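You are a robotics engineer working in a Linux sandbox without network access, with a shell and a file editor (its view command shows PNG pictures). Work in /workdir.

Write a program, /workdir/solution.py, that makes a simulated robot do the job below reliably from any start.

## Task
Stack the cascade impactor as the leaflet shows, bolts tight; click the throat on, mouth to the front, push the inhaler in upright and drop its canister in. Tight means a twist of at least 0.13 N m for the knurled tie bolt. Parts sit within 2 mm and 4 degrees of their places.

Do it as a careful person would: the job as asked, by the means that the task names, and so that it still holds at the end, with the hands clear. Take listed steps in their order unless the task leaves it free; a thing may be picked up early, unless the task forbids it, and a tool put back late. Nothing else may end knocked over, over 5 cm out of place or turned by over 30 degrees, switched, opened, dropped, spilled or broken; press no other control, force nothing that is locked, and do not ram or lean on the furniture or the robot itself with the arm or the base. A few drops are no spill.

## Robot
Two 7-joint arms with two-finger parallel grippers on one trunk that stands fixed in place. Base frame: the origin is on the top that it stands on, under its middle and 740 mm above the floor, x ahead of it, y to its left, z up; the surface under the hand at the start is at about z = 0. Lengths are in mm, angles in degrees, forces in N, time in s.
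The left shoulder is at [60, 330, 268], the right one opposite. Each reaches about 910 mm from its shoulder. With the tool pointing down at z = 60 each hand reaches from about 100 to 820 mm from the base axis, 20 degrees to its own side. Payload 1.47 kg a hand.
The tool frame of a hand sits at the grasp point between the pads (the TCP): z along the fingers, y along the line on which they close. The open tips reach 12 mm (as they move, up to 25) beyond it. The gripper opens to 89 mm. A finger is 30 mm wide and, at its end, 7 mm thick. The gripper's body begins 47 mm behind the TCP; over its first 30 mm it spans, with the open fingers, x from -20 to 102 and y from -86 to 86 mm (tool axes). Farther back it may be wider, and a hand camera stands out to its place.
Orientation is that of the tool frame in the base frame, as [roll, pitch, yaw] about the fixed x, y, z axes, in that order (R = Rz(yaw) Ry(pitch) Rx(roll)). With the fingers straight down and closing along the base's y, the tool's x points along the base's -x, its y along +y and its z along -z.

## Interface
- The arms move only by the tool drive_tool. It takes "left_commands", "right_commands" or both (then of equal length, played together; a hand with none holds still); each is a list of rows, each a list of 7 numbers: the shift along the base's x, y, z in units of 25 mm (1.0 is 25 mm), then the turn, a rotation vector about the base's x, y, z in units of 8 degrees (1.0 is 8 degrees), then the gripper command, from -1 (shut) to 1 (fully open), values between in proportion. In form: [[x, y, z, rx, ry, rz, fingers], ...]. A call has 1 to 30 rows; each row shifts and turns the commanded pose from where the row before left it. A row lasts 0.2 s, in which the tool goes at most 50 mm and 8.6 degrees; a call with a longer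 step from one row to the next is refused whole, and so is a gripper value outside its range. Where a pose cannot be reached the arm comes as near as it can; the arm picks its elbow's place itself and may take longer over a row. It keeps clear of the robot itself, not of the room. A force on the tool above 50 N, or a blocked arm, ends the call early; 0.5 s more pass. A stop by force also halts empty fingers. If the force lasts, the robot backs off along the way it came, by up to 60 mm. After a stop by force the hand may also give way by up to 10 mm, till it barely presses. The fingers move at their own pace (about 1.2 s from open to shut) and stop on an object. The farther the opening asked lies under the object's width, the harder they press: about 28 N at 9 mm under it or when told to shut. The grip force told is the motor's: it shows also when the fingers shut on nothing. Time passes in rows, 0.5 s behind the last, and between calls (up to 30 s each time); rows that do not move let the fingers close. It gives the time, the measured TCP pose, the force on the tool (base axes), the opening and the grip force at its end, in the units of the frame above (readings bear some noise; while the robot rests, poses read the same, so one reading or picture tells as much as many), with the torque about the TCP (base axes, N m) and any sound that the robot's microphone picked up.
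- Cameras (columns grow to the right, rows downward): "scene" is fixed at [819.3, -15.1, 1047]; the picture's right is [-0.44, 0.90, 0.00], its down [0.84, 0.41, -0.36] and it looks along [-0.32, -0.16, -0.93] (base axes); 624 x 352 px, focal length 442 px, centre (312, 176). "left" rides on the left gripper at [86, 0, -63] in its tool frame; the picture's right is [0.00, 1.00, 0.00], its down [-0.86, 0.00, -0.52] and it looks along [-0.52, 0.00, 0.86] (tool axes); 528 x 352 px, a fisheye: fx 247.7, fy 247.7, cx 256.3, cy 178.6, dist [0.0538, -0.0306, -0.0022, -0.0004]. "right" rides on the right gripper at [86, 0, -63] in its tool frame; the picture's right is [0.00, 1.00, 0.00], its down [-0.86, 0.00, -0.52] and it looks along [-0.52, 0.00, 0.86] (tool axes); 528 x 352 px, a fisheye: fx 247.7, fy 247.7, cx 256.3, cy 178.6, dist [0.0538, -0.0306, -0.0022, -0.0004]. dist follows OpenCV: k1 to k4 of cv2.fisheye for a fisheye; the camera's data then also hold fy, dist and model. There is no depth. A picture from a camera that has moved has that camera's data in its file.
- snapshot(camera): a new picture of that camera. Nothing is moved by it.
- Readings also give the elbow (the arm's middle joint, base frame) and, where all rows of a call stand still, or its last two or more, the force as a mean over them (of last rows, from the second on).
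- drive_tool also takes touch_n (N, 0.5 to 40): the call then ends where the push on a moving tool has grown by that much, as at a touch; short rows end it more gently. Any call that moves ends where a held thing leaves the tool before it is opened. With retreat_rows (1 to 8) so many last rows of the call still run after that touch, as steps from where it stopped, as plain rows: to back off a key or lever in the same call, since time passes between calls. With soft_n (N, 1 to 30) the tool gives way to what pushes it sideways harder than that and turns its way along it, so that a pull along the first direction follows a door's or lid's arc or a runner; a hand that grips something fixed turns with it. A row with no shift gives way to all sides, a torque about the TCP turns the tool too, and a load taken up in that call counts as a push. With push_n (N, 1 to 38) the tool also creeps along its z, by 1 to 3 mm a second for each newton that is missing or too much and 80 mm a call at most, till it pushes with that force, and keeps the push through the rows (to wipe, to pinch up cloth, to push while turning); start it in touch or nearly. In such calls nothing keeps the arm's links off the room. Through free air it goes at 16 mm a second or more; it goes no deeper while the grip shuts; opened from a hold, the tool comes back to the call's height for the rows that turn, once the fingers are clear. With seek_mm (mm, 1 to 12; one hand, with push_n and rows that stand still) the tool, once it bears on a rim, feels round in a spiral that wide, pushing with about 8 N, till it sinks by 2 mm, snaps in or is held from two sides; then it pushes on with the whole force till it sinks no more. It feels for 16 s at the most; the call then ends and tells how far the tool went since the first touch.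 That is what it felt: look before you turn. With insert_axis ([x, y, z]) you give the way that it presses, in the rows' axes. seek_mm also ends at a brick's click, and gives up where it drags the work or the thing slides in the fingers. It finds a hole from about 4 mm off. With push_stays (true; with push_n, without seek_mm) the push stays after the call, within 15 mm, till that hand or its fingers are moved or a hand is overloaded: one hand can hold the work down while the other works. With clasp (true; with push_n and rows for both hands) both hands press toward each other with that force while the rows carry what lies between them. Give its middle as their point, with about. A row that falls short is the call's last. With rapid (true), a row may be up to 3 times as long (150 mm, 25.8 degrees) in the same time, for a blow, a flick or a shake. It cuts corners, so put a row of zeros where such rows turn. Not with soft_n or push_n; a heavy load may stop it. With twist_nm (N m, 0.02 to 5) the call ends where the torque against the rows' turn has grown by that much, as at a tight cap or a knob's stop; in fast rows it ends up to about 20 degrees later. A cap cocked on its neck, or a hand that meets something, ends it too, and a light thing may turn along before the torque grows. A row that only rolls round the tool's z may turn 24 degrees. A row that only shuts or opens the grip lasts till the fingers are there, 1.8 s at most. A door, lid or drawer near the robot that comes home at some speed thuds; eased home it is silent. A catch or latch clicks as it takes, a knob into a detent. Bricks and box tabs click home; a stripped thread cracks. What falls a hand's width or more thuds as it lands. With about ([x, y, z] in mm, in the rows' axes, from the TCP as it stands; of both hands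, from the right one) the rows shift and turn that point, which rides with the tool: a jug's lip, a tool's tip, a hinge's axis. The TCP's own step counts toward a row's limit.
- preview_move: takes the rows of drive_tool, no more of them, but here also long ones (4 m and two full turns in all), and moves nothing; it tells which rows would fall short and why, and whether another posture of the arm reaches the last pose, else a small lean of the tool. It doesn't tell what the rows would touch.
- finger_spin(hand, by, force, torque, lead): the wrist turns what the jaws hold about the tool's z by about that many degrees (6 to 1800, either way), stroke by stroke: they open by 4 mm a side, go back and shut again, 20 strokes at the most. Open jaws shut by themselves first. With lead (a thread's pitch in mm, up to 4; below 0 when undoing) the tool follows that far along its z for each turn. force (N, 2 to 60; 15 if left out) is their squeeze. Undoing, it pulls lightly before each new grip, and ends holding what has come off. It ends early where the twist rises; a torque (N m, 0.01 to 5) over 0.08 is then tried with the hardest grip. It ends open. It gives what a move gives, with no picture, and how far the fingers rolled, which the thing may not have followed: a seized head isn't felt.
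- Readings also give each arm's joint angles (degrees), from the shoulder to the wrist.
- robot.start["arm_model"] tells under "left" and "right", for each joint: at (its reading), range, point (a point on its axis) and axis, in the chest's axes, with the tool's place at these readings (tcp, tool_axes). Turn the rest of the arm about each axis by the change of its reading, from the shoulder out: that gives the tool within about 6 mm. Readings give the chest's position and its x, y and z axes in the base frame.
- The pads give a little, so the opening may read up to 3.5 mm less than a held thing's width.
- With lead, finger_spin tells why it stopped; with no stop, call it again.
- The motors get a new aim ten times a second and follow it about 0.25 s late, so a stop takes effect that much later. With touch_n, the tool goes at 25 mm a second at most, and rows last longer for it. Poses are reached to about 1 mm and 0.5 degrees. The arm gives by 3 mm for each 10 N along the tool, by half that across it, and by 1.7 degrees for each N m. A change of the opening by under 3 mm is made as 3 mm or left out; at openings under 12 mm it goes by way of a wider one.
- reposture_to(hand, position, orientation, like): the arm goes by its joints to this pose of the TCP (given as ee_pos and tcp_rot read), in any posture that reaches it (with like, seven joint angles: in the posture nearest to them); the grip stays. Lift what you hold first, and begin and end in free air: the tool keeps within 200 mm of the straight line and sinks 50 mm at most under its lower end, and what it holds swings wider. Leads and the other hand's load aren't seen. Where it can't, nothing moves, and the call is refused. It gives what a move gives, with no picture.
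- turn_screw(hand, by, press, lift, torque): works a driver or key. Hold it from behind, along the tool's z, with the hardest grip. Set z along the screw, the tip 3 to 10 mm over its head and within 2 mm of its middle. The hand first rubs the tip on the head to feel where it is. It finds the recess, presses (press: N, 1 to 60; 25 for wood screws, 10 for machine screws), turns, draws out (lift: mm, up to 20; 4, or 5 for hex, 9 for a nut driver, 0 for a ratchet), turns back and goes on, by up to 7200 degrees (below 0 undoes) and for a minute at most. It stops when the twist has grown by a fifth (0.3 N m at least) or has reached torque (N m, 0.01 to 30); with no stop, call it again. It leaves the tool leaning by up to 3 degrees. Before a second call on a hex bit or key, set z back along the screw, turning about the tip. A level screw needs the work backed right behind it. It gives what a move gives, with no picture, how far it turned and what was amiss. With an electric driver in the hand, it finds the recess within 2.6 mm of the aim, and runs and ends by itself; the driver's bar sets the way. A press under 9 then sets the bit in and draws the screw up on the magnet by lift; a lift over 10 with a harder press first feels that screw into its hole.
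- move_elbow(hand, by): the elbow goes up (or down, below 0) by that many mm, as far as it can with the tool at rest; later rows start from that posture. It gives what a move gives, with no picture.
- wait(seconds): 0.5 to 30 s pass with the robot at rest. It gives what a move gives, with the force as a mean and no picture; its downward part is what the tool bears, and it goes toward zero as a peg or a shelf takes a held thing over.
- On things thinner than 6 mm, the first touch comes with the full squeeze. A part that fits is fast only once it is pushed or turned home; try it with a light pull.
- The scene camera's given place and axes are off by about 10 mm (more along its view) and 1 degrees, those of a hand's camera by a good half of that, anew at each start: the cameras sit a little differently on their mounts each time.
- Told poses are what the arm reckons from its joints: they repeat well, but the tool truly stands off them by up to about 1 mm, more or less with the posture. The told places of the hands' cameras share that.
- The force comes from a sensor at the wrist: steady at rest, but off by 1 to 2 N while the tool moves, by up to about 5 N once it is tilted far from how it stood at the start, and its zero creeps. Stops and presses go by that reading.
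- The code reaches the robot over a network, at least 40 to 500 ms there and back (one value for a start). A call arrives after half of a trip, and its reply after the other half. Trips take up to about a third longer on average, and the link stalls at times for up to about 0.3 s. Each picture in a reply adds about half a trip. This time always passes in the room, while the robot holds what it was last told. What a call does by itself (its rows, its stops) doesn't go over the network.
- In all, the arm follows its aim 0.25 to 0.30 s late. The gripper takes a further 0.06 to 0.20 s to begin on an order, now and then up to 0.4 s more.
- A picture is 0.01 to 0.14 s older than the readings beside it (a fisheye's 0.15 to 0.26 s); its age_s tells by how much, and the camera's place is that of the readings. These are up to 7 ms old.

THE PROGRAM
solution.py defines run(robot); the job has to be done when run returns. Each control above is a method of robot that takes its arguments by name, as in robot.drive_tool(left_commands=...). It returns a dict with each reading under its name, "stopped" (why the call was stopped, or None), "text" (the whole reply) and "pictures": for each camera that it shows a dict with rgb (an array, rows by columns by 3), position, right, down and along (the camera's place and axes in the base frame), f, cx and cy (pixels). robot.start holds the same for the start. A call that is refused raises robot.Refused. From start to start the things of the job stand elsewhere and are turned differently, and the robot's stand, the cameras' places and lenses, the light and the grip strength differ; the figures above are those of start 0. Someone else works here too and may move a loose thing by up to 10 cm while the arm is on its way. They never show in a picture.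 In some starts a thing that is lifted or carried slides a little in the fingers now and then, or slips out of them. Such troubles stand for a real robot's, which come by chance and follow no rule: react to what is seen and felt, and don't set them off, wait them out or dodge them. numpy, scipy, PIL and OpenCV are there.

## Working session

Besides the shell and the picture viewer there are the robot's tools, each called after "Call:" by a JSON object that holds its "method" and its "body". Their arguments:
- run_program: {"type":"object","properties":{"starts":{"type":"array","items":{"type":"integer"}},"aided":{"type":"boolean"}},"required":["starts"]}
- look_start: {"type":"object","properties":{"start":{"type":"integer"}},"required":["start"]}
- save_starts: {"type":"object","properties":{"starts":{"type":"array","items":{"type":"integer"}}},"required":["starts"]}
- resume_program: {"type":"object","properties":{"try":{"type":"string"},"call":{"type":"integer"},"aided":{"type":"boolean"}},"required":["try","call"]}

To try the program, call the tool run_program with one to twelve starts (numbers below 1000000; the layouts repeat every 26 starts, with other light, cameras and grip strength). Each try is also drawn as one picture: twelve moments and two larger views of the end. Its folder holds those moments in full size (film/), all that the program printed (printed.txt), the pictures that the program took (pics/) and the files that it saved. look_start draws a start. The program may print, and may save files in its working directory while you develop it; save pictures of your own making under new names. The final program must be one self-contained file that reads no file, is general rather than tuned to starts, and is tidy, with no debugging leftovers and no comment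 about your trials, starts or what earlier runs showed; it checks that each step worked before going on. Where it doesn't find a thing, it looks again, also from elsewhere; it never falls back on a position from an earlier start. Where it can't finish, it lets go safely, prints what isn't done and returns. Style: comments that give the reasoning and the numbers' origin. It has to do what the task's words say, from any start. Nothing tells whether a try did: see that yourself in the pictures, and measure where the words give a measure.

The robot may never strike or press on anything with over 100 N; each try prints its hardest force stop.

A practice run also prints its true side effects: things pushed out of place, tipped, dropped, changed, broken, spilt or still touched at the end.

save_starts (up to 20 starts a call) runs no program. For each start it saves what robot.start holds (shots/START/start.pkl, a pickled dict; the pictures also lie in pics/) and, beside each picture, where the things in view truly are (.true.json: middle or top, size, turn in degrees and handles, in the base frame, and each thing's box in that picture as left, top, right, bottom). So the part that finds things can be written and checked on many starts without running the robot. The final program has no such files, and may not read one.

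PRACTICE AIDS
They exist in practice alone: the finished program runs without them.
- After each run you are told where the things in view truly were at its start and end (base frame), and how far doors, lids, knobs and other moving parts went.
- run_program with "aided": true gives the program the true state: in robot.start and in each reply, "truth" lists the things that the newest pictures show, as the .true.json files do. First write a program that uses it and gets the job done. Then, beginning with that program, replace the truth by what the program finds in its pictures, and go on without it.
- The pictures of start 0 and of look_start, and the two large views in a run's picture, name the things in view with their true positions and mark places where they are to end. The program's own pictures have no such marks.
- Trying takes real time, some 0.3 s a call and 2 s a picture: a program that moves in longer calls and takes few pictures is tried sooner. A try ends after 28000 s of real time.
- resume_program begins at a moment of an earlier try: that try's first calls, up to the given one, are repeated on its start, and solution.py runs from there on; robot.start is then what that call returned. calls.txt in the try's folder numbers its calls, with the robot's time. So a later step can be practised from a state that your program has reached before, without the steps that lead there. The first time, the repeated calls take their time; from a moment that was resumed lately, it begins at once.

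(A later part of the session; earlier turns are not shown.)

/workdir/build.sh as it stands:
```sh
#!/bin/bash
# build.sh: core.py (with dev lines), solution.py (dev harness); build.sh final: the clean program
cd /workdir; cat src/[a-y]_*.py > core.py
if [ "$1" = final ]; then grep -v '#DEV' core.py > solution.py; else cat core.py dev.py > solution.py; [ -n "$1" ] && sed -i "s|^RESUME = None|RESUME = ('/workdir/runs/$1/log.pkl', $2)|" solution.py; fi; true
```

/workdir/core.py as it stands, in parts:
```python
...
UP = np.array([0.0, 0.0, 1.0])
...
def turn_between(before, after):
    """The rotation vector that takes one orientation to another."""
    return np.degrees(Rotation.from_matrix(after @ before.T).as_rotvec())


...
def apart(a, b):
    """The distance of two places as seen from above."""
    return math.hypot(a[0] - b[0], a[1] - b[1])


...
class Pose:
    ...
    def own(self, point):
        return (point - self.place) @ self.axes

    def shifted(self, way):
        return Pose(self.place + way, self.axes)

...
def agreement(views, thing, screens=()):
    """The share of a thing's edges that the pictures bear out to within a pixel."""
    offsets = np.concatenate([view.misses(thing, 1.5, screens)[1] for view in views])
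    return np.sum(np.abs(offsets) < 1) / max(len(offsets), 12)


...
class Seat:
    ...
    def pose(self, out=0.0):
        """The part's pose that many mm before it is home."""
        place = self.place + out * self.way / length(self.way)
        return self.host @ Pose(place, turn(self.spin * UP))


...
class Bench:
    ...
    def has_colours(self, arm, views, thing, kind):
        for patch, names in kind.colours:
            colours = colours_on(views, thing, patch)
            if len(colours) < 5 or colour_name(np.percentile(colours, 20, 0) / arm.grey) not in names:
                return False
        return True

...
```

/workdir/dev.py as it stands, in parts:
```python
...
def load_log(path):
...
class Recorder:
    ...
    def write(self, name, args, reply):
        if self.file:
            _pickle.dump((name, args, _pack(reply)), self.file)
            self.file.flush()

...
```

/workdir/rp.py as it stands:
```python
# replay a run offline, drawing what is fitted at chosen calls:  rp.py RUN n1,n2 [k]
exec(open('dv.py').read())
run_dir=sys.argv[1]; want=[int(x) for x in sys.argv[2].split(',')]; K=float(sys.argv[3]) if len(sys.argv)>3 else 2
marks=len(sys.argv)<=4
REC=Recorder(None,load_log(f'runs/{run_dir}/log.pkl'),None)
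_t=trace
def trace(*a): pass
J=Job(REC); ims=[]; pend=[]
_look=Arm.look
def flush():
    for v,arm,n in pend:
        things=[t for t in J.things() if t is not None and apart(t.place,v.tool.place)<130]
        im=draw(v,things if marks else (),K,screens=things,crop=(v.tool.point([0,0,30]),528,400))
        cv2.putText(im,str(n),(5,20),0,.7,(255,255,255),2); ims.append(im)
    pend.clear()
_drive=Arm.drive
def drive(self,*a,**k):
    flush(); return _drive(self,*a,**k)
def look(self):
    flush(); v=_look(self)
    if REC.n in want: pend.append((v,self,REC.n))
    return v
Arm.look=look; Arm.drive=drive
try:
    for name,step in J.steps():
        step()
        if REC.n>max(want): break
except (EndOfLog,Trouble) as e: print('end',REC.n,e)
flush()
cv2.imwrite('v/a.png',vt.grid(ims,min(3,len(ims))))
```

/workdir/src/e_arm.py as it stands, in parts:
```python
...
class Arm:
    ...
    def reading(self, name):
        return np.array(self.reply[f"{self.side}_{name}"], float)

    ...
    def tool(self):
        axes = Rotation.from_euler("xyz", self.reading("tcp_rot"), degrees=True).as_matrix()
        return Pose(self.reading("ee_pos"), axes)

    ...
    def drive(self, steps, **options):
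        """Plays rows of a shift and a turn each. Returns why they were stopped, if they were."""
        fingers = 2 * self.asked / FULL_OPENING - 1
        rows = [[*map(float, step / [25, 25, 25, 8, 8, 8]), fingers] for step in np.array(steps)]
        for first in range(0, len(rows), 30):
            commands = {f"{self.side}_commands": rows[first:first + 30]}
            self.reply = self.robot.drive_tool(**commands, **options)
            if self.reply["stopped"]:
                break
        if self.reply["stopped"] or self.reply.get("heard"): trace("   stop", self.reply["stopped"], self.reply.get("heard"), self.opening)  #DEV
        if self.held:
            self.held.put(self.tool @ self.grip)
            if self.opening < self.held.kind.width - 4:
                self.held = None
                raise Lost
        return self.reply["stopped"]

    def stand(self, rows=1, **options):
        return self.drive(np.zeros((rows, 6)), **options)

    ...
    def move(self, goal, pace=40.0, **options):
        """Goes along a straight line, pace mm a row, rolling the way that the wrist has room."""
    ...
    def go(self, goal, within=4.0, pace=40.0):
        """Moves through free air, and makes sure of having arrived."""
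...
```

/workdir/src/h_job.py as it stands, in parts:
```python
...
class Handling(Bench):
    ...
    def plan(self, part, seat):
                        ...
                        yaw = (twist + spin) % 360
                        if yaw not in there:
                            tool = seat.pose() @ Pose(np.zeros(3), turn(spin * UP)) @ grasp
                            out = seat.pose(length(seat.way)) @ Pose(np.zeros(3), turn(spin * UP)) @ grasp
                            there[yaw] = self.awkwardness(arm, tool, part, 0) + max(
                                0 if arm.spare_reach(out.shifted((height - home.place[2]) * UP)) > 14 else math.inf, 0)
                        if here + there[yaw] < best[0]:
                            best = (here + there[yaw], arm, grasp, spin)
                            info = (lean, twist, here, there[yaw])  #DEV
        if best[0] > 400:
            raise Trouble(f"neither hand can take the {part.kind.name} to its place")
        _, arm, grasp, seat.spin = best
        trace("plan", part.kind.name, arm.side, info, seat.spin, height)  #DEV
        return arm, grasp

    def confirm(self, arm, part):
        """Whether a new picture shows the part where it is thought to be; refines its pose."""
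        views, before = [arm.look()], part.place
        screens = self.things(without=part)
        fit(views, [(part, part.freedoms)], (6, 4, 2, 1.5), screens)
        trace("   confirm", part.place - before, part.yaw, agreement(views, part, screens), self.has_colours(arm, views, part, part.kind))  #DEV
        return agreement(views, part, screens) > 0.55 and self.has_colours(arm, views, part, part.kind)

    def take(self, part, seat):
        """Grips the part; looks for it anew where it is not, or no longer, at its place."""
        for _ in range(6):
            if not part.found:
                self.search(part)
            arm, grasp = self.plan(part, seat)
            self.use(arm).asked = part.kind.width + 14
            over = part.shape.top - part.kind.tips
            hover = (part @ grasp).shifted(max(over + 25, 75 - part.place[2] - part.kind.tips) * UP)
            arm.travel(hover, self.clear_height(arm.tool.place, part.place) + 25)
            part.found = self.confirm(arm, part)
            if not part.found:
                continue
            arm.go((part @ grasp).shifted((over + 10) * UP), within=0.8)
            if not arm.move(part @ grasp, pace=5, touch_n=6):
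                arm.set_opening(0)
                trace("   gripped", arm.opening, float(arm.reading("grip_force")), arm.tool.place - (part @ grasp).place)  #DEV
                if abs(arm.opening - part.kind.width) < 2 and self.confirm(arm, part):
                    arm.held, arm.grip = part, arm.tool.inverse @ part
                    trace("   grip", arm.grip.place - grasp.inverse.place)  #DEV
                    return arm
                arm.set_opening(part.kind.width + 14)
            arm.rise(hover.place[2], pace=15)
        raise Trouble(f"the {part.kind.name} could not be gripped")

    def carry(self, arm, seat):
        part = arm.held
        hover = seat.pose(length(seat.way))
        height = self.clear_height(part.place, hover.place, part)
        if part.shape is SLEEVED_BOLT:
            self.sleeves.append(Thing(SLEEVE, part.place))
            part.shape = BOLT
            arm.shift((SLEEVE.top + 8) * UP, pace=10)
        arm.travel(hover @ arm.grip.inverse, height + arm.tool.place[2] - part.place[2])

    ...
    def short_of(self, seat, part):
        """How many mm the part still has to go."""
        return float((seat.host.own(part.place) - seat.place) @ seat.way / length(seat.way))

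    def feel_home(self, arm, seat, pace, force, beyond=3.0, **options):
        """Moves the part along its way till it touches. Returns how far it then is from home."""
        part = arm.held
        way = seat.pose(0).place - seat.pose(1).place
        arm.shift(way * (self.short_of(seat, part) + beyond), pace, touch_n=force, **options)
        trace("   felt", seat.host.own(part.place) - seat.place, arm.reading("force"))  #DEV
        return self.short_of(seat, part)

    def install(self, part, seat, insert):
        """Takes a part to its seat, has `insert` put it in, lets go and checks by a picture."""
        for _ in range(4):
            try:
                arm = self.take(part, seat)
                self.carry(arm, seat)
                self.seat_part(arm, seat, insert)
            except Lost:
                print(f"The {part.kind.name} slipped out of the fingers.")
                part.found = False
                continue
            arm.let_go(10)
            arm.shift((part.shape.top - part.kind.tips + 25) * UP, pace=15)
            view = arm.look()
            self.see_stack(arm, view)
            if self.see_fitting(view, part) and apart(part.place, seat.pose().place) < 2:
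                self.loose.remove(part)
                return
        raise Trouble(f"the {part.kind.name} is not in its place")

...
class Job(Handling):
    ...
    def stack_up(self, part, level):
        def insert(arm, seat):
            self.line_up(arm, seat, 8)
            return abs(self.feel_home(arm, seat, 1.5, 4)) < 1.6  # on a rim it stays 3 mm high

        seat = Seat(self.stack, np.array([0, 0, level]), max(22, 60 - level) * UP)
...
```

```bash
cd /workdir && grep -v located runs/019_start6/trace.txt | cut -c1-130 | tail -n +93; python3 rp.py 019_start6 109,116,126,179,183,186 1.6
```

```text
[174 241]    fitting cup [ 0.69  0.29 56.4 ] [ -0.2    0.1  -30.04] 0.91
[174 241] STEP stack the green stage
[174 241] plan green stage right (0, 180, np.float64(3.707529063403495e-07), np.float64(4.965811677340395e-06)) 345 83.00
[177 244]    confirm [0.32 0.83 0.  ] 0.00 0.87 True
[180 249]    gripped 53.60 27.70 [-0.41  0.46  0.34]
[181 249]    confirm [0.16 0.69 0.  ] 0.00 0.85 False
[183 252] plan green stage right (0, 180, np.float64(2.7160149760830995e-07), np.float64(4.965811677340395e-06)) 345 83.00
[187 255]    confirm [-0.09 -0.28  0.  ] 0.00 0.87 True
[190 260]    gripped 53.60 27.00 [-0.57  0.16  0.24]
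[191 260]    confirm [0.14 0.32 0.  ] 0.00 0.87 False
[193 263] plan green stage right (0, 180, np.float64(2.693272057456197e-07), np.float64(4.965811677340395e-06)) 345 83.00
[197 265]    confirm [-0.02 -0.06  0.  ] 0.00 0.89 True
[200 270]    gripped 53.60 27.60 [ 0.   -0.1   0.34]
[201 270]    confirm [0.   0.41 0.  ] 0.00 0.88 False
[203 273] plan green stage right (0, 180, np.float64(2.500817842431789e-07), np.float64(4.965811677340395e-06)) 345 83.00
[207 276]    confirm [ 0.14 -0.01  0.  ] 0.00 0.92 True
[210 281]    gripped 53.60 27.60 [ 0.56  0.8  -0.16]
[211 281]    confirm [-0.32  0.9   0.  ] 0.00 0.84 False
[213 284] plan green stage right (0, 180, np.float64(2.0617488801397244e-07), np.float64(4.965811677340395e-06)) 345 83.00
[217 286]    confirm [0.21 0.27 0.  ] 0.00 0.92 True
[220 291]    gripped 53.60 27.60 [-0.33  0.04  0.14]
[221 291]    confirm [-0.18  0.36  0.  ] 0.00 0.88 False
[223 294] plan green stage right (0, 180, np.float64(1.7824414010753125e-07), np.float64(4.965811677340395e-06)) 345 83.00
[227 297]    confirm [0.09 0.06 0.  ] 0.00 0.89 True
[232 303]    gripped 53.60 27.10 [ 0.66 -0.38  0.54]
[233 303]    confirm [ 0.43 -0.04  0.  ] 0.00 0.88 False
end 235 the green stage could not be gripped
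```

View /workdir/v/a.png

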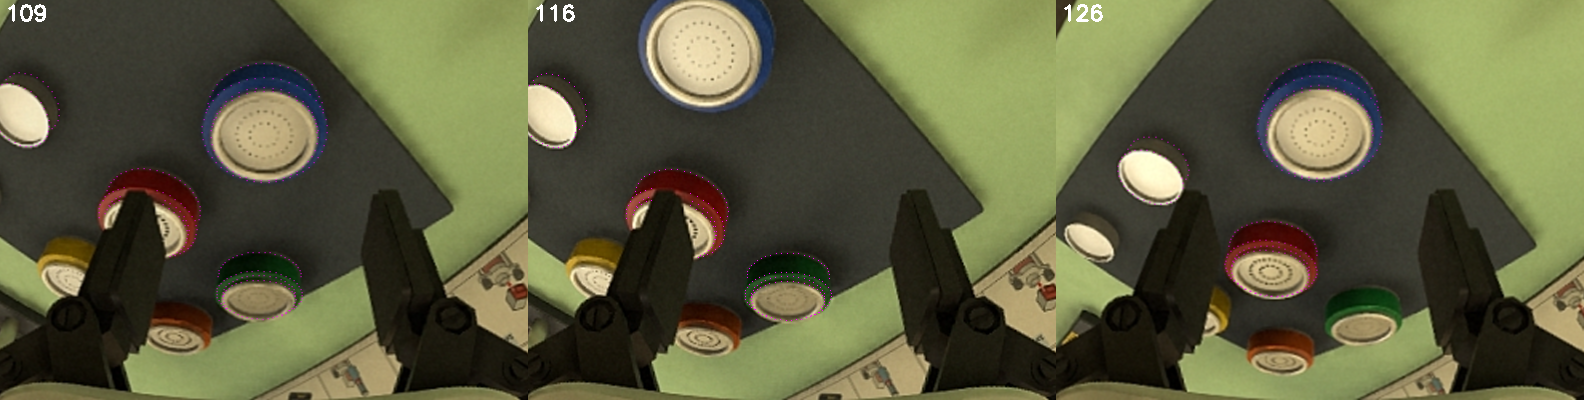

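```bash
cd /workdir && python3 - <<'E'
p='src/h_job.py'; s=open(p).read()
s=s.replace("""part.yaw, agreement(views, part, screens), self.has_colours(arm, views, part, part.kind))  #DEV
        return agreement(views, part, screens) > 0.55 and self.has_colours(arm, views, part, part.kind)
""","""part.yaw, agreement(views, part, screens))  #DEV
        return agreement(views, part, screens) > 0.5
""")
s=s.replace("""            arm.go((part @ grasp).shifted((over + 10) * UP), within=0.8)
            if not arm.move(part @ grasp, pace=5, touch_n=6):
""","""            arm.go((part @ grasp).shifted((over + 12) * UP))
            if self.confirm(arm, part) and not self.reach_down(arm, part @ grasp, over + 6):
""")
s=s.replace("""    def carry(self, arm, seat):
""","""    def reach_down(self, arm, goal, height):
        arm.go(goal.shifted(height * UP), within=0.8)
        return arm.move(goal, pace=5, touch_n=6)

    def carry(self, arm, seat):
""")
s=s.replace("""            return abs(self.feel_home(arm, seat, 1.5, 4)) < 1.6  # on a rim it stays 3 mm high
""","""            if self.feel_home(arm, seat, 1.5, 4) > 4.5:
                return False
            before = arm.tool  #DEV
            arm.stand(6, push_n=5, soft_n=1)
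            trace("   settled", seat.host.own(part.place) - seat.place, "tool", before.own(arm.tool.place), turn_between(before.axes, arm.tool.axes), arm.reading("force"))  #DEV
            return abs(self.short_of(seat, part)) < 1.5
""")
s=s.replace("apart(part.place, seat.pose().place) < 2:","apart(part.place, seat.pose().place) < 3:")
s=s.replace("info = (lean, twist, here, there[yaw])","info = np.array([lean, twist, here, there[yaw]])")
open(p,'w').write(s)
p='src/e_arm.py'; s=open(p).read()
s=s.replace("""trace("   stop", self.reply["stopped"], self.reply""","""trace("   stop", str(self.reply["stopped"]).replace("the force on the tool changed by as much as was asked; the commanded pose now lies on the row's line, as far along as the tool got", "touch"), self.reply""")
open(p,'w').write(s)
E
./build.sh
```

```text
(no output)
```

Call:
{"method": "run_program", "body": {"starts": [0,6,2,11]}}

```text
start 0: the program ran to its end; ended at 623 s after 382 calls; force stops 0; side effects: wj tie1 is still touched; picture: runs/021_start0/film.png
truly, at the start (base frame, mm): impactor base middle [529.0, -98.0, 26.0], turned 75.0 degrees; black filter cassette middle [624.0, 190.0, 14.0], turned 95.0 degrees; purple impactor stage middle [448.0, -441.0, 19.0], turned 95.0 degrees; collection cup middle [629.0, 122.0, 14.0], turned 95.0 degrees; blue impactor stage middle [535.0, -433.0, 19.0], turned 95.0 degrees; collection cup middle [635.0, 55.0, 14.0], turned 95.0 degrees; green impactor stage middle [440.0, -355.0, 19.0], turned 95.0 degrees; collection cup middle [606.0, -256.0, 14.0], turned 95.0 degrees; yellow impactor stage middle [520.0, -262.0, 19.0], turned 95.0 degrees; collection cup middle [614.0, -340.0, 14.0], turned 95.0 degrees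; orange impactor stage middle [433.0, -270.0, 19.0], turned 95.0 degrees; collection cup middle [621.0, -425.0, 14.0], turned 95.0 degrees; red impactor stage middle [527.0, -348.0, 19.0], turned 95.0 degrees; inlet cone middle [459.0, 77.0, 26.0], turned 95.0 degrees; test inhaler middle [557.0, 61.0, 36.0], turned 95.0 degrees; test canister middle [553.0, 158.0, 36.0], turned 95.0 degrees
truly, at the end (base frame, mm): impactor base middle [518.0, -83.0, 26.0], turned 55.0 degrees; purple impactor stage middle [528.0, -90.0, 31.0], turned 135.0 degrees; blue impactor stage middle [529.0, -90.0, 49.0], turned 135.0 degrees; green impactor stage middle [528.0, -90.0, 67.0], turned 106.0 degrees; yellow impactor stage middle [528.0, -90.0, 85.0], turned 92.0 degrees; orange impactor stage middle [527.0, -89.0, 103.0], turned 92.0 degrees; red impactor stage middle [527.0, -89.0, 121.0], turned 110.0 degrees; inlet cone middle [526.0, -90.0, 146.0], turned 55.0 degrees; test inhaler middle [557.0, 61.0, 36.0], turned 95.0 degrees; test canister middle [553.0, 158.0, 36.0], turned 95.0 degrees; knurled tie bolt middle [552.0, -54.0, 107.0], turned -46.0 degrees; knurled tie bolt middle [503.0, -125.0, 109.0], turned 15.0 degrees; throat middle [445.0, 173.0, 36.0], turned 95.0 degrees; stage board middle [524.0, -348.0, 4.0], turned 95.0 degrees; inlet board middle [532.0, 145.0, 33.0], turned 95.0 degrees; impactor leaflet middle [230.0, -381.0, 133.0], turned 92.0 degrees
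Stopped: the fingers do not get round a bolt's head.
Not done: tighten the bolts; click the throat on; push the inhaler in; drop the canister in
calls 382 clock 623.2 real 634 cpu 21

start 6: the program ran to its end; ended at 382 s after 287 calls; force stops 0; side effects: none; picture: runs/021_start6/film.png
truly, at the start (base frame, mm): impactor base middle [361.0, -99.0, 26.0], turned 138.0 degrees; black filter cassette middle [242.0, 154.0, 14.0], turned 135.0 degrees; purple impactor stage middle [550.0, -414.0, 19.0], turned 132.0 degrees; collection cup middle [290.0, 106.0, 14.0], turned 135.0 degrees; blue impactor stage middle [615.0, -356.0, 19.0], turned 132.0 degrees; collection cup middle [338.0, 58.0, 14.0], turned 135.0 degrees; green impactor stage middle [492.0, -350.0, 19.0], turned 132.0 degrees; collection cup middle [564.0, -171.0, 14.0], turned 132.0 degrees; yellow impactor stage middle [499.0, -228.0, 19.0], turned 132.0 degrees; collection cup middle [621.0, -234.0, 14.0], turned 132.0 degrees; orange impactor stage middle [435.0, -287.0, 19.0], turned 132.0 degrees; collection cup middle [678.0, -297.0, 14.0], turned 132.0 degrees; red impactor stage middle [557.0, -292.0, 19.0], turned 132.0 degrees; inlet cone middle [190.0, -39.0, 26.0], turned 135.0 degrees; test inhaler middle [274.0, 13.0, 36.0], turned 135.0 degrees; test canister middle [209.0, 84.0, 36.0], turned 135.0 degrees
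truly, at the end (base frame, mm): impactor base middle [361.0, -99.0, 26.0], turned 138.0 degrees; purple impactor stage middle [369.0, -90.0, 31.0], turned 135.0 degrees; collection cup middle [370.0, -90.0, 116.0], turned 121.0 degrees; blue impactor stage middle [369.0, -90.0, 49.0], turned 120.0 degrees; green impactor stage middle [370.0, -90.0, 67.0], turned 165.0 degrees; yellow impactor stage middle [369.0, -90.0, 85.0], turned 150.0 degrees; orange impactor stage middle [369.0, -90.0, 103.0], turned 165.0 degrees; red impactor stage middle [557.0, -292.0, 19.0], turned 132.0 degrees; inlet cone middle [190.0, -39.0, 26.0], turned 135.0 degrees; test inhaler middle [274.0, 13.0, 36.0], turned 135.0 degrees; test canister middle [209.0, 84.0, 36.0], turned 135.0 degrees; knurled tie bolt middle [65.0, 63.0, 68.0], turned 135.0 degrees; knurled tie bolt middle [108.0, 105.0, 68.0], turned 135.0 degrees; throat middle [117.0, 26.0, 36.0], turned 135.0 degrees; stage board middle [555.0, -294.0, 4.0], turned 132.0 degrees; impactor leaflet middle [298.0, -505.0, 133.0], turned 155.0 degrees
Stopped: the right arm was stopped: stopped in row 1 (right hand): the arm was blocked (forearm on something outside); the commanded pose is now the measured one.
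Not done: stack the red stage; put the cone on; put the bolts in; tighten the bolts; click the throat on; push the inhaler in; drop the canister in
calls 287 clock 382.0 real 394 cpu 19

start 2: the program ran to its end; ended at 593 s after 426 calls; force stops 0; side effects: wj tie0 is still touched; picture: runs/021_start2/film.png
truly, at the start (base frame, mm): impactor base middle [504.0, -92.0, 26.0], turned 56.0 degrees; black filter cassette middle [616.0, 189.0, 14.0], turned 93.0 degrees; purple impactor stage middle [433.0, -428.0, 19.0], turned 87.0 degrees; collection cup middle [620.0, 121.0, 14.0], turned 93.0 degrees; blue impactor stage middle [520.0, -433.0, 19.0], turned 87.0 degrees; collection cup middle [623.0, 53.0, 14.0], turned 93.0 degrees; green impactor stage middle [438.0, -342.0, 19.0], turned 87.0 degrees; collection cup middle [617.0, -267.0, 14.0], turned 87.0 degrees; yellow impactor stage middle [530.0, -261.0, 19.0], turned 87.0 degrees; collection cup middle [612.0, -352.0, 14.0], turned 87.0 degrees; orange impactor stage middle [443.0, -256.0, 19.0], turned 87.0 degrees; collection cup middle [607.0, -437.0, 14.0], turned 87.0 degrees; red impactor stage middle [525.0, -347.0, 19.0], turned 87.0 degrees; inlet cone middle [449.0, 80.0, 26.0], turned 93.0 degrees; test inhaler middle [546.0, 62.0, 36.0], turned 93.0 degrees; test canister middle [545.0, 159.0, 36.0], turned 93.0 degrees
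truly, at the end (base frame, mm): impactor base middle [505.0, -84.0, 26.0], turned 46.0 degrees; purple impactor stage middle [512.0, -92.0, 32.0], turned 118.0 degrees; blue impactor stage middle [512.0, -91.0, 50.0], turned 118.0 degrees; green impactor stage middle [512.0, -92.0, 68.0], turned 102.0 degrees; yellow impactor stage middle [512.0, -92.0, 86.0], turned 88.0 degrees; orange impactor stage middle [512.0, -92.0, 104.0], turned 89.0 degrees; red impactor stage middle [512.0, -92.0, 122.0], turned 107.0 degrees; inlet cone middle [512.0, -92.0, 148.0], turned 47.0 degrees; test inhaler middle [546.0, 62.0, 36.0], turned 93.0 degrees; test canister middle [545.0, 159.0, 36.0], turned 93.0 degrees; knurled tie bolt middle [542.0, -61.0, 104.0], turned 175.0 degrees; knurled tie bolt middle [482.0, -123.0, 109.0], turned -11.0 degrees; throat middle [437.0, 177.0, 36.0], turned 93.0 degrees; inlet board middle [523.0, 146.0, 33.0], turned 93.0 degrees; stage board middle [522.0, -347.0, 4.0], turned 87.0 degrees; impactor leaflet middle [262.0, -352.0, 133.0], turned 88.0 degrees
Stopped: a bolt does not seat.
Not done: tighten the bolts; click the throat on; push the inhaler in; drop the canister in
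calls 426 clock 592.9 real 695 cpu 22

start 11: the program ran to its end; ended at 571 s after 376 calls; force stops 0; side effects: wj tie0 is still touched; picture: runs/021_start11/film.png
truly, at the start (base frame, mm): impactor base middle [380.0, -105.0, 26.0], turned 149.0 degrees; black filter cassette middle [244.0, 155.0, 14.0], turned 134.0 degrees; purple impactor stage middle [552.0, -425.0, 19.0], turned 139.0 degrees; collection cup middle [292.0, 106.0, 14.0], turned 134.0 degrees; blue impactor stage middle [609.0, -360.0, 19.0], turned 139.0 degrees; collection cup middle [339.0, 57.0, 14.0], turned 134.0 degrees; green impactor stage middle [487.0, -368.0, 19.0], turned 139.0 degrees; collection cup middle [538.0, -181.0, 14.0], turned 139.0 degrees; yellow impactor stage middle [479.0, -246.0, 19.0], turned 139.0 degrees; collection cup middle [601.0, -237.0, 14.0], turned 139.0 degrees; orange impactor stage middle [422.0, -312.0, 19.0], turned 139.0 degrees; collection cup middle [665.0, -293.0, 14.0], turned 139.0 degrees; red impactor stage middle [544.0, -303.0, 19.0], turned 139.0 degrees; inlet cone middle [189.0, -37.0, 26.0], turned 134.0 degrees; test inhaler middle [275.0, 13.0, 36.0], turned 134.0 degrees; test canister middle [210.0, 86.0, 36.0], turned 134.0 degrees
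truly, at the end (base frame, mm): impactor base middle [375.0, -94.0, 26.0], turned 144.0 degrees; purple impactor stage middle [382.0, -85.0, 31.0], turned 148.0 degrees; blue impactor stage middle [382.0, -85.0, 49.0], turned 133.0 degrees; green impactor stage middle [383.0, -84.0, 67.0], turned 163.0 degrees; yellow impactor stage middle [383.0, -84.0, 85.0], turned 148.0 degrees; orange impactor stage middle [382.0, -85.0, 103.0], turned 178.0 degrees; red impactor stage middle [381.0, -85.0, 121.0], turned 178.0 degrees; inlet cone middle [381.0, -84.0, 146.0], turned 144.0 degrees; test inhaler middle [275.0, 13.0, 36.0], turned 134.0 degrees; test canister middle [210.0, 86.0, 36.0], turned 134.0 degrees; knurled tie bolt middle [345.0, -54.0, 207.0], turned 48.0 degrees; knurled tie bolt middle [416.0, -110.0, 109.0], turned 158.0 degrees; throat middle [117.0, 28.0, 36.0], turned 134.0 degrees; impactor leaflet middle [288.0, -525.0, 133.0], turned 151.0 degrees; inlet board middle [203.0, 62.0, 33.0], turned 134.0 degrees; stage board middle [542.0, -305.0, 4.0], turned 139.0 degrees
Stopped: the bolt does not go home.
Not done: put the bolts in; tighten the bolts; click the throat on; push the inhaler in; drop the canister in
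calls 376 clock 571.3 real 585 cpu 21
```

```bash
cd /workdir && for s in 0 2 11 6; do echo == $s; awk '/STEP put the cone/{exit} /STEP/{printf "\n%s", $NF" "$(NF-1)" "$4; next} /plan/{printf " %s", ($0~/left/?"L":"R")} /felt/{sub(/.*felt /,""); sub(/\] .*/,"]"); printf " felt %s",$0} /settled/{sub(/.*settled /,""); gsub(/  +/," "); printf " set %s",$0} /search/{printf " SEARCH"}' runs/021_start$s/trace.txt | cut -c1-190; echo; done
```

```text
== 0

parts the find
stage purple put L felt [ 0.45 -0.26  0.2 ] set [ 0.55 -0.19 0.2 ] tool [-0.07 -0.12 0. ] [-0.1 -0.03 -0. ] [-0.4 0.3 4.5]
stage purple stack R felt [ 0.33 -0.1   0.2 ] set [0.59 0.21 0.1 ] tool [0.35 0.07 0.1 ] [ 0.07 -0.07 0.1 ] [-0.8 -0.3 5.2]
stage blue put R felt [ 0.72  0.74 -0.3 ] set [ 0.89 0.79 -0.3 ] tool [0.07 0.07 0. ] [-0. -0.14 -0. ] [0.3 0.1 3.6]
stage blue stack R felt [-0.01 -0.06  0.3 ] set [0.31 0.38 0.3 ] tool [0.5 0.06 0. ] [ 0.07 -0.07 0. ] [-0.1 0.4 3.5]
stage green put R felt [ 0.71  0.3  -0.2 ] set [ 1.04 0.68 -0.3 ] tool [0.45 0.02 0.1 ] [ 0.14 -0.04 0. ] [-0.7 -0.3 5.1]
stage green stack R felt [ 0.54  0.81 -0.2 ] set [ 0.77 0.96 -0.2 ] tool [ 0.22 0.01 -0. ] [-0.04 -0.14 0. ] [-1. 0.3 4.7]
stage yellow put R felt [ 0.71  0.8  -0.  ] set [ 0.85 0.86 -0.1 ] tool [0.09 0.05 0.1 ] [ 0.05 -0.09 -0. ] [-0.6 0. 4.6]
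stage yellow stack R felt [-0.1   0.25  0.1 ] set [ 0.43 0.48 -0.1 ] tool [0.62 0.12 0.2 ] [-0.27 0.08 -0.1 ] [-1.5 0. 5.3]
stage orange put L felt [ 0.25 -0.61  0.2 ] set [ 0.63 -0.75 0.2 ] tool [ 0.35 -0.07 0. ] [-0.07 -0.07 -0.1 ] [-0.1 -0.2 4. ]
stage orange stack R felt [1.23 0.05 0.1 ] set [1.42 0.23 0.1 ] tool [0.22 0.01 0. ] [ 0.05 -0.09 0. ] [-0.9 0.1 4.3]
stage red put L felt [ 0.89 -0.3  -0.1 ] set [ 1.06 -0.47 -0.2 ] tool [0.28 0. 0.1 ] [-0. 0.14 -0. ] [-0.2 -0.2 4. ]
stage red stack R felt [0.39 0.02 0.1 ] set [ 0.85 0.38 -0. ] tool [0.53 0.08 0.1 ] [ 0.05 -0.09 -0. ] [-1.4 -0.4 4.8]

== 2

parts the find
stage purple put L felt [-0.45 -0.16  2.5 ] set [-0.37 -0.01 -0. ] tool [-0.2 0.03 2.5 ] [-0.22 -0.28 0. ] [-0.7 -0.9 3.5]
stage purple stack R felt [ 0.59  0.06 -0.1 ] set [ 0.66 0.02 -0.1 ] tool [-0.04 0.09 -0. ] [ 0.04 -0.09 -0. ] [0. 0. 2.9]
stage blue put R felt [-0.15  0.12  2.6 ] set [-0.49 -1.33 -0.1 ] tool [-1.43 0.42 2.7 ] [0. 0. 0.] [-0.5 -0.5 2.9]
stage blue stack R felt [-0.28  0.47  0.08] set [-0.18 0.46 -0.11] tool [ 0.04 -0.09 0.2 ] [-0.36 -0.17 -0.1 ] [-0.4 0.1 5. ]
stage green put R felt [0.33 0.43 0.3 ] set [0.5 1.03 0.2 ] tool [ 0.49 -0.09 0.1 ] [ 0.18 -0.14 0.1 ] [-0.6 -0.4 4.9]
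stage green stack R felt [-0.52 -0.1  -0.2 ] set [-0.2 0.18 -0.3 ] tool [0.4 0.08 0.1 ] [-0.09 -0.04 0. ] [-0.5 -0.2 4.7]
stage yellow put R felt [ 0.5 -0.1 -0.1] set [ 0.58 0.43 -0.11] tool [ 0.4 -0.14 0. ] [ 0.18 -0.14 0. ] [-0.5 -0.5 5. ]
stage yellow stack R felt [-0.38  0.66 -0.39] set [-0.31 0.78 -0.4 ] tool [0. 0. 0.] [ 0.13 -0.27 0. ] [0.7 0. 2.9]
stage orange put L felt [-0.07 -0.39 -0.1 ] set [ 0.21 -0.38 -0.2 ] tool [ 0.21 -0.09 0.1 ] [-0.08 -0.07 0. ] [ 0.3 -0.5 4.6]
stage orange stack R felt [ 0.59  0.04 -0.4 ] set [ 0.88 0.65 -0.4 ] tool [ 0.58 -0.05 0. ] [ 0.09 -0.18 -0. ] [-0.3 -0.8 4.2]
stage red put L L SEARCH L L felt [ 0.   -0.68  0.18] set [-0.09 -0.64 0.17] tool [-0.06 0.13 0.02] [-0.03 -0.09 0.07] [-0.4 -0.6 5.5]
stage red stack R felt [ 0.51 -0.73 -0.4 ] set [ 0.48 -0.61 -0.4 ] tool [ 0.04 -0.09 -0. ] [ 0.04 -0.09 -0. ] [ 0.5 -1.6 5.1]

== 11

parts the find
stage purple put L felt [ 0.52 -0.22 -0.  ] set [ 0.25 -0.84 -0.11] tool [ 0.57 -0.01 0.1 ] [-0.28 0. -0. ] [ 0.2 -0.6 3.1]
stage purple stack R felt [-0.05 -0.18 -0.3 ] set [-0.27 0.11 -0.4 ] tool [-0.4 0. 0.1] [-0.1 -0.1 0. ] [-1.5 0.3 6.1]
stage blue put R felt [-0.19 -0.38 -0.3 ] set [-0.08 -0.25 -0.3 ] tool [ 0.1 -0.1 0. ] [0.11 0.3 0.1 ] [-1.4 -0.5 6.7]
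stage blue stack R felt [ 0.38  0.1  -0.3 ] set [-0.03 0.21 -0.4 ] tool [-0.29 0.31 0.1 ] [0. 0. 0.] [0.4 0.1 4.9]
stage green put R felt [-0.15 -0.39 -0.4 ] set [ 0.56 -0.46 -0.5 ] tool [ 0.59 -0.24 0.1 ] [ 0.14 -0.04 0. ] [-0.3 -1.1 5.8]
stage green stack R felt [ 0.17 -0.44 -0.2 ] set [ 0.6 -0.35 -0.31] tool [ 0.33 -0.39 0.1 ] [-0.17 -0.1 0.1 ] [-1.5 -1. 6.7]
stage yellow put R felt [-0.4  -0.15 -0.3 ] set [ 0.06 -0.28 -0.4 ] tool [ 0.41 -0.12 0.1 ] [ 0.05 -0.09 -0. ] [ 0. -0.8 5.3]
stage yellow stack R felt [ 0.73 -0.27 -0.3 ] set [ 0.4 -0.37 -0.3 ] tool [-0.29 0.3 0. ] [ 0.14 -0.04 0.1 ] [-0.1 -0.8 5.4]
stage orange put L felt [-0.17  0.1  -0.2 ] set [-0.23 -0.37 -0.3 ] tool [ 0.42 -0.02 0.1 ] [-0.01 -0.14 0.1 ] [0.1 0.3 3.9]
stage orange stack R felt [ 1.06 -0.13  0.1 ] set [ 1.42 -0.07 0. ] tool [ 0.28 -0.14 0.1 ] [ 0.07 -0.07 -0. ] [0.7 0.1 3.6]
stage red put L felt [-0.18 -0.3   0.4 ] set [-0.24 -0.51 0.3 ] tool [0.22 0.06 0.1 ] [ 0.07 -0.07 0. ] [-0.6 1. 4.6]
stage red stack R felt [-0.17 -0.76 -0.1 ] set [ 0.08 -0.92 -0.3 ] tool [ 0.28 -0. 0.2 ] [-0.14 -0.14 -0. ] [-0.5 0.6 3.6]

== 6

parts the find SEARCH
stage purple put L felt [ 0.5  -0.04 -0.2 ] set [ 0.42 -0.44 -0.3 ] tool [0.31 0.08 0.1 ] [-0.06 -0.28 0. ] [-0.2 -0.2 5.1]
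stage purple stack R felt [ 0.3  -0.12  0.3 ] set [0.6 0.3 0.2] tool [-0.21 -0.47 0.1 ] [0. 0. 0.] [-0.2 0.2 5.4]
stage blue put R felt [0.49 0.23 0.  ] set [ 0.49 0.09 -0.1 ] tool [0.12 0.08 0.1 ] [0. 0. 0.] [-0.7 -0.2 5.6]
stage blue stack R felt [-0.24  0.78  0.3 ] set [0.49 0.71 0.2 ] tool [ 0.38 -0.6 0.1 ] [-0.02 -0.1 -0. ] [ 1.6 -0.4 5.1]
stage green put R felt [ 0.68  0.33 -0.  ] set [ 0.88 0.36 -0.1 ] tool [ 0.14 -0.03 0.1 ] [ 0.14 -0.03 -0. ] [-0.3 0.2 4.7]
stage green stack R felt [ 0.49  0.4  -0.2 ] set [ 0.19 0.13 -0.2 ] tool [-0.22 0.34 -0. ] [0. 0. 0.] [-0.3 -0.3 5.2]
stage yellow put R felt [ 0.28 -0.15  0.1 ] set [0.83 0.13 0. ] tool [ 0.35 -0.37 0.1 ] [ 0.19 -0.11 -0.1 ] [ 0.9 -0.6 4.4]
stage yellow stack R felt [ 0.32 -0.32  0.  ] set [ 0.28 -0.54 -0.1 ] tool [-0.02 0.22 0.1 ] [ 0.05 -0.08 -0. ] [-0.6 -0.1 4.9]
stage orange put L L SEARCH L felt [-0.12 -0.48  0.2 ] set [ 0.23 -0.67 0.1 ] tool [ 0.04 -0.45 0.1 ] [-0.14 0.03 0. ] [-1.3 -0.2 3.7]
stage orange stack R felt [0.08 0.48 0.2 ] set [0.29 0.6 0.1 ] tool [ 0.08 -0.31 0.1 ] [-0.14 -0.33 -0. ] [ 1.3 -0.5 3.7]
stage red put L felt [-0.6  -0.14  0.11] set [-0.54 -0.4 0.01] tool [ 0.19 -0.12 0.1 ] [-0.08 -0.05 -0.1 ] [-1.5 0.7 4. ]
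stage red stack R
```

```bash
cd /workdir && for s in 0 11; do echo == $s; sed -n '/STEP put the cone/,$p' runs/021_start$s/trace.txt | sed 's/  */ /g' | grep -v -e confirm -e gripped | cut -c1-150; done
```

```text
== 0
[283 434] STEP put the cone on
[283 434] plan cone left [ 0. 90. 0.05 0.11] 0 150.00
[294 451] grip [-0.3 0.27 -0.7 ]
[297 455] load [ 1.38 1.01 -0.01] [ 0. -0.01 -0.97] 0.76 free [-0.21 1.07 0.85] -0.75 0.84
[297 455] stack [539.71 -99.98] -14.77 0.81
[300 461] stop stopped in row 8 (left hand): touch None 54.00
[300 461] felt [0.78 0.02 0.01] [-0.5 0.2 0.5]
[301 463] settled [ 0.83 0.02 -0.09] tool [-0. 0. 0.1] [-0.03 -0.1 0. ] [-0.7 0. 4. ]
[304 467] stack [539.77 -99.74] -14.66 0.58
[304 467] fitting cone [ 1.66 0.92 127.91] [-0.1 0.01 -0.97] 0.90
[304 467] STEP put the bolts in
[304 467] plan bolt left [ 6. 165. 1. 0.15] 315 179.40
[314 479] grip [-0.53 -0.71 0.26]
[319 488] load [-0.8 0.51 -0.09] [-0. -0. 0.] 0.93 free [-2.81 0.62 0.79] -0.57 0.94
[319 488] stack [541.28 -99.34] -16.17 0.82
[325 502] stop stopped in row 7 (left hand): touch None 22.10
[325 502] felt [-0.84 -0.46 -0.09] [-0.5 -0.2 0.8]
[328 504] stack [541.25 -99.76] -16.47 0.71
[328 504] fitting bolt [ 0.03 -44.06 48.91] [ -0.19 -0.25 -44.73] 0.88
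[328 504] plan bolt left [ 0. 165. 0. 0.05] 300 184.11
[337 515] grip [ 0.13 -0.73 0.32]
[342 524] load [ 0.3 1.2 -0. ] [-0. -0. 0.] 0.86 free [ 6.91 1.03 -1.89] 2.19 0.89
[342 524] stack [ 541.38 -100.64] -16.11 0.80
[348 536] stop stopped in row 6 (left hand): touch None 22.10
[348 536] felt [-0.15 -0.66 0.01] [-0.2 0.3 0.6]
[351 539] stack [ 541.35 -100.31] -16.45 0.69
[351 539] fitting bolt [-0.21 42.66 49.01] [ 0.07 0.07 -59.45] 0.85
[351 539] STEP tighten the bolts
[355 548] stack [ 541.06 -100.68] -16.65 0.81
[355 548] fitting bolt [ 0.24 42.68 49.01] [ 0.07 0.07 -59.45] 0.85
[360 559] stroke 0 -135.16 0.04 [-6.2 -0.7 -0.3] 21.60 11.10 [-1.42 -0.14 -1.3 ]
[362 568] stroke 1 -134.55 0.02 [2. 6. 0.1] 21.60 11.20 [1.38 3.66 1.4 ]
[364 576] stroke 2 -134.42 0.04 [2.9 7.2 0.8] 22.10 11.90 [0.28 1.46 2. ]
[366 584] stop stopped in row 8 (right hand): the torque grew by the amount asked; the commanded pose is now the measured one None 21.60
[366 584] stroke 3 4.83 0.12 [ 0.9 4.6 -3.8] 21.60 13.10 [-3.72 2.06 -0.1 ]
[368 591] stroke 4 -134.61 0.06 [5.9 8.5 6.1] 21.60 11.40 [3.38 2.96 8.4 ]
[370 599] stop stopped in row 8 (right hand): the torque grew by the amount asked; the commanded pose is now the measured one None 21.60
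[370 599] stroke 5 -0.26 0.08 [ 1.7 1.6 -0.7] 21.60 11.10 [-2.62 3.86 -2.2 ]
[372 606] stroke 6 -134.38 0.03 [2.6 8.6 2.8] 21.60 10.60 [-0.82 6.06 4.6 ]
[374 613] stop stopped in row 5 (right hand): the torque grew by the amount asked; the commanded pose is now the measured one None 21.60
[374 613] stroke 7 92.47 0.09 [ 2.9 -3.3 0.3] 21.60 10.20 [ 2.88 -4.84 0.4 ]
[378 618] stack [ 541.18 -100.39] -17.02 0.29
[378 618] fitting bolt [ -2.23 -45.3 48.91] [ -0.19 -0.25 -44.73] 0.08
[382 623] stop stopped in row 3 (right hand): touch None 28.00
== 11
[290 433] STEP put the cone on
[290 433] plan cone left [ 0. 90. 0. 0.] 0 150.00
[302 453] grip [-0.6 -0.7 0.4]
[305 458] load [ 0.34 -0.04 0. ] [ 0. -0. -0.04] 0.81 free [-0.47 -0.06 0.38] -0.59 0.83
[305 458] stack [386.43 -94.01] 57.79 0.76
[309 464] stop stopped in row 8 (left hand): touch None 54.00
[309 464] felt [ 0.11 0.15 -0. ] [ 0.1 -0.3 0.5]
[310 466] settled [-0.21 -0.25 -0.1 ] tool [0.35 0.37 0.1 ] [ 0.03 -0.14 0. ] [0.9 0. 3.8]
[313 470] stack [386.19 -94.91] 58.71 0.58
[313 470] fitting cone [ 0.2 0.56 127.9 ] [-0.2 0.1 -0.53] 0.92
[313 470] STEP put the bolts in
[313 470] plan bolt left [ 0. 105. 0. 0.] 330 179.40
[322 481] grip [ 0.46 0.87 -0.28]
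[327 490] load [-0.75 -1.07 0. ] [-0. 0. -0.] 0.92 free [-4.18 -0.97 1.35] -1.18 0.91
[327 490] stack [385.96 -94.29] 58.33 0.89
[333 502] stop stopped in row 6 (left hand): touch None 21.50
[333 502] felt [ 0.03 -0.69 0.1 ] [-0.1 0.2 0.2]
[336 505] stack [386.46 -94.39] 58.48 0.81
[336 505] fitting bolt [ -0.29 -43.62 49.1 ] [ -0.4 -0.1 -29.78] 0.88
[336 505] plan bolt left [ 0. 210. 1.35 0. ] 225 184.30
[345 517] grip [ 0.56 0.36 -0.18]
[350 525] load [-0.9 -1.03 0. ] [ 0. -0. -0.] 0.85 free [-7.53 -1.05 -4.89] -6.19 0.93
[350 525] stack [387.14 -94.18] 57.99 0.82
[355 536] stop stopped in row 6 (left hand): touch None 21.50
[355 536] felt [-1.48 0.03 3.2 ] [-0.5 -2.7 -0.2]
[357 538] load [ 0.35 0.86 -0.01] [-0. -0. -0.] 0.80 free [-8.88 1.01 -5.31] -7.37 0.86
[357 538] stack [386.62 -92.12] 56.55 0.62
[361 548] stop stopped in row 5 (left hand): touch None 21.50
[361 548] felt [-0.12 1.96 3.41] [-2.4 1.5 1.4]
[363 551] load [-1.41 0.42 -0. ] [-0. 0. 0.] 0.80 free [-4.76 0.3 -6.81] -5.87 0.89
[363 551] stack [385.87 -89.8 ] 55.44 0.64
[368 561] stop stopped in row 4 (left hand): touch None 21.50
[368 561] felt [-0.6 3.68 3.62] [-2.5 2.1 0.6]
[370 564] load [-0.56 -0.56 0. ] [ 0. 0. -0.] 0.56 free [-6.4 -0.78 -7.33] -7.19 0.75
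[370 564] stack [385.17 -85.99] 53.84 0.62
[372 566] load [ 1.11 0.14 -0. ] [-0. -0. 0.] 0.69 free [-7.97 0.25 2.27] -3.54 0.79
[372 566] stack [384.29 -85.97] 53.45 0.63
[375 570] stop stopped in row 3 (left hand): touch None 21.50
```

```bash
cd /workdir && cat > lg.py <<'E'
exec(open('dv.py').read())
L=load_log(f'runs/{sys.argv[1]}/log.pkl'); np.set_printoptions(precision=1,suppress=True,linewidth=200)
f=lambda a,p=1:'['+' '.join(('%.'+str(p)+'f')%x for x in a)+']'
for n in range(int(sys.argv[2]),min(len(L),int(sys.argv[3])+1)):
    name,a,r=L[n]
    if name=='drive_tool':
        s='left' if 'left_commands' in a else 'right'; c=np.array(a[s+'_commands'])
        print(n,s[0],len(c),f(c[:,:3].sum(0)*25),f(c[:,3:6].sum(0)*8,0),'>',f(r[s+'_ee_pos']),f(r[s+'_tcp_rot']),'F',f(r[s+'_force']),'j',f(r[s+'_joint angles'],0),'e',f(r[s+'_elbow'],0),(r['stopped'] or '')[:14])
    else: print(n,name)
E
python3 lg.py 021_start0 356 366; python3 lg.py 021_start6 280 288; grep -n "22.5" exp1.py m*.py main.py lib0.py | head
```

```text
356 r 1 [-1.0 -1.8 -11.2] [0 -0 -0] > [553.3 -61.0 199.4] [-179.9 -0.1 73.5] F [-0.6 0.1 0.0] j [41 19 -14 97 5 64 -48] e [178 -245 528] 
357 r 1 [0.2 1.1 -0.1] [-0 -0 0] > [553.5 -59.3 199.4] [-179.9 -0.1 73.5] F [-0.2 0.3 -0.2] j [41 20 -14 97 5 64 -48] e [179 -244 527] 
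358 r 4 [0.0 -0.6 -18.1] [-0 -0 0] > [553.8 -59.8 181.6] [179.7 0.3 73.5] F [-0.6 0.3 -0.2] j [41 20 -14 99 5 61 -48] e [182 -241 525] 
359 r 7 [-0.3 -0.1 -0.3] [0 0 90] > [553.3 -60.1 181.5] [179.5 0.3 164.1] F [-0.4 0.5 0.0] j [28 20 0 100 0 60 -135] e [190 -260 527] 
360 r 13 [0.0 0.0 0.0] [0 0 -270] > [552.1 -60.0 180.0] [179.4 -0.3 -106.4] F [-6.2 -0.7 -0.3] j [63 25 -41 98 18 64 123] e [164 -202 516] 
361 r 15 [1.4 0.1 1.3] [0 0 270] > [555.1 -59.8 181.9] [179.7 0.1 164.0] F [-0.7 0.0 -0.1] j [30 20 -2 99 1 61 -136] e [190 -257 525] 
362 r 13 [0.0 0.0 0.0] [0 0 -270] > [554.9 -56.2 182.7] [179.6 0.5 -105.6] F [2.0 6.0 0.1] j [62 25 -39 98 18 64 122] e [166 -204 516] 
363 r 14 [-1.4 -3.7 -1.4] [0 0 270] > [554.0 -61.2 182.1] [179.3 0.4 164.0] F [3.4 5.2 -1.2] j [27 19 2 100 -1 60 -135] e [190 -263 527] 
364 r 13 [0.0 0.0 0.0] [0 0 -270] > [553.8 -58.4 183.3] [179.9 0.7 -105.6] F [2.9 7.2 0.8] j [61 24 -38 99 17 63 123] e [164 -208 519] 
365 r 14 [-0.3 -1.5 -2.0] [0 0 269] > [554.3 -60.5 182.0] [179.0 0.4 163.4] F [3.8 7.0 0.7] j [26 19 3 100 -0 60 -134] e [190 -264 527] 
366 r 13 [0.0 0.0 0.0] [0 0 -270] > [549.8 -57.8 181.2] [-179.8 0.0 33.9] F [0.9 4.6 -3.8] j [43 20 -16 99 7 61 -9] e [178 -239 525] stopped in row
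280 l 5 [0.0 0.0 121.4] [0 0 0] > [369.4 -89.9 289.9] [179.9 0.1 -58.2] F [-0.4 0.6 0.4] j [-12 40 90 94 -40 87 23] e [254 318 494] 
281 l 14 [60.5 519.9 40.1] [0 -0 69] > [429.8 428.5 330.7] [-179.9 -0.1 11.0] F [-0.6 0.3 0.0] j [-100 60 125 114 -47 105 40] e [59 573 440] 
282 r 8 [125.6 138.3 -230.2] [0 -0 20] > [556.6 -292.4 99.4] [180.0 0.1 -0.1] F [-0.2 -0.4 0.2] j [-65 66 88 115 -69 79 48] e [221 -552 384] 
283 r 1 [-0.0 0.6 -2.2] [-0 -0 0] > [556.4 -292.4 96.7] [-179.9 -0.1 -0.1] F [0.1 0.0 0.0] j [-65 67 88 115 -69 79 48] e [221 -552 383] 
284 snapshot
285 r 1 [0.2 0.8 -33.2] [-0 0 0] > [558.2 -292.1 67.1] [179.8 -0.4 -0.1] F [-0.3 -0.2 -0.3] j [-64 67 84 116 -72 75 49] e [227 -552 376] 
286 snapshot
287 r 1 [-1.8 0.2 -9.6] [0 0 0] > [560.0 -296.9 64.5] [179.2 -0.7 0.0] F [-0.2 -0.5 -0.1] j [-64 65 83 116 -71 74 48] e [226 -548 385] stopped in row
m3.py:6:v.update(cz=20,sz=26,sb=10,tr=22.5,tz=29.5,fr=16.5,fz=20,pz=52,ph=14,rz=19,zb=2)
```

View /workdir/runs/021_start6/film.png

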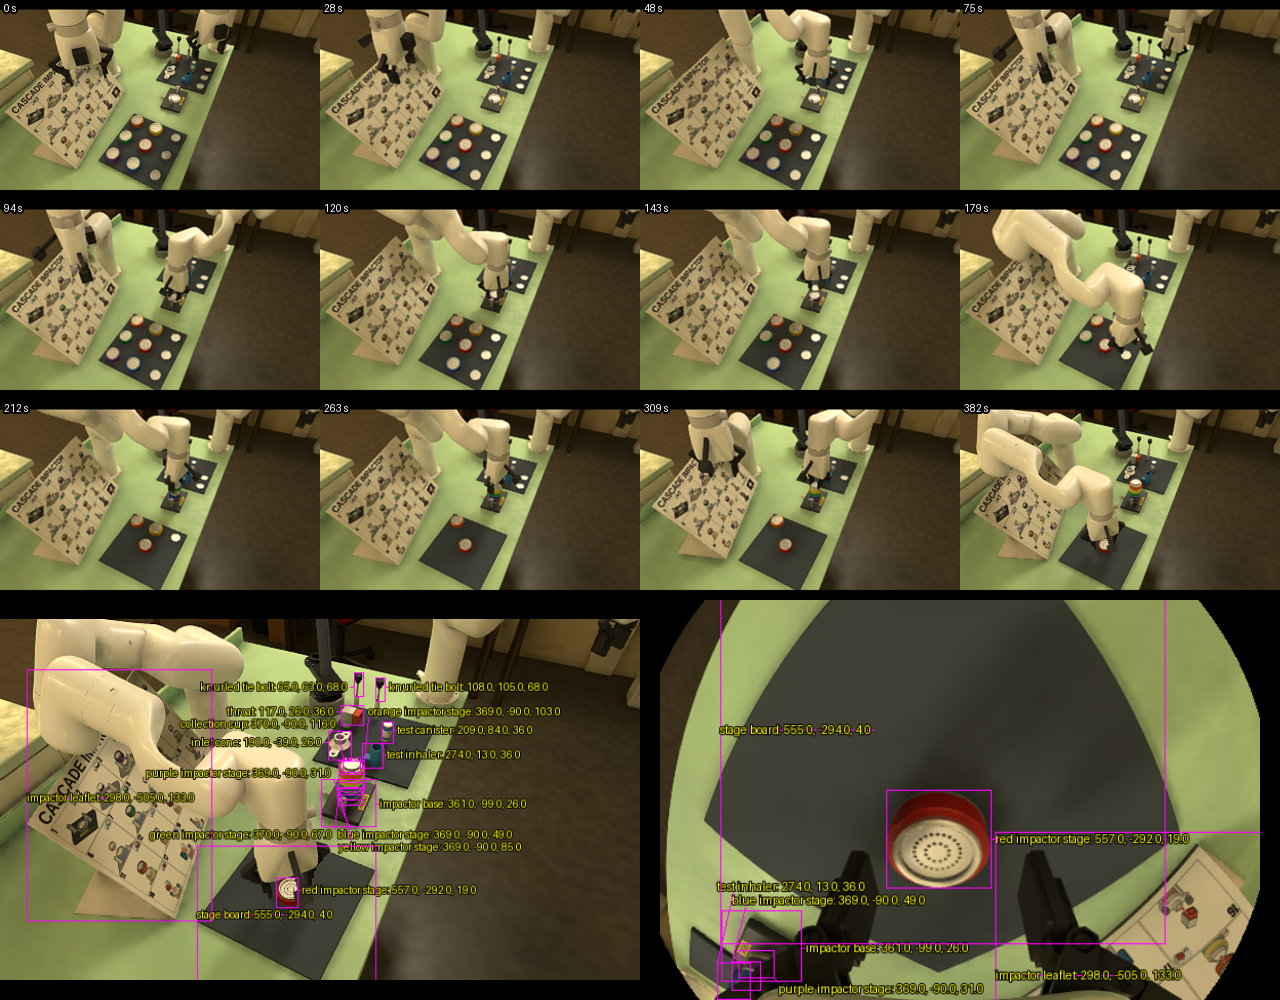

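```bash
cd /workdir && grep -n -B14 -A10 "twist_nm" main.py exp1.py lib0.py | cut -c1-200 | head -70; ls runs; grep -l -i "spin" runs/*/calls.txt
```

```text
003_start0
004_start0
005_start0
006_start0
007_start0
008_start0
009_start0
010_start0
011_start0
012_start0
013_start0
014_start0
015_start0
016_start0
017_start0
017_start11
017_start17
017_start6
018_start0
018_start11
018_start17
018_start28
018_start39
018_start50
018_start6
018_start77
019_start0
019_start11
019_start2
019_start6
020_start11
021_start0
021_start11
021_start2
021_start6
runs/008_start0/calls.txt
runs/009_start0/calls.txt
```

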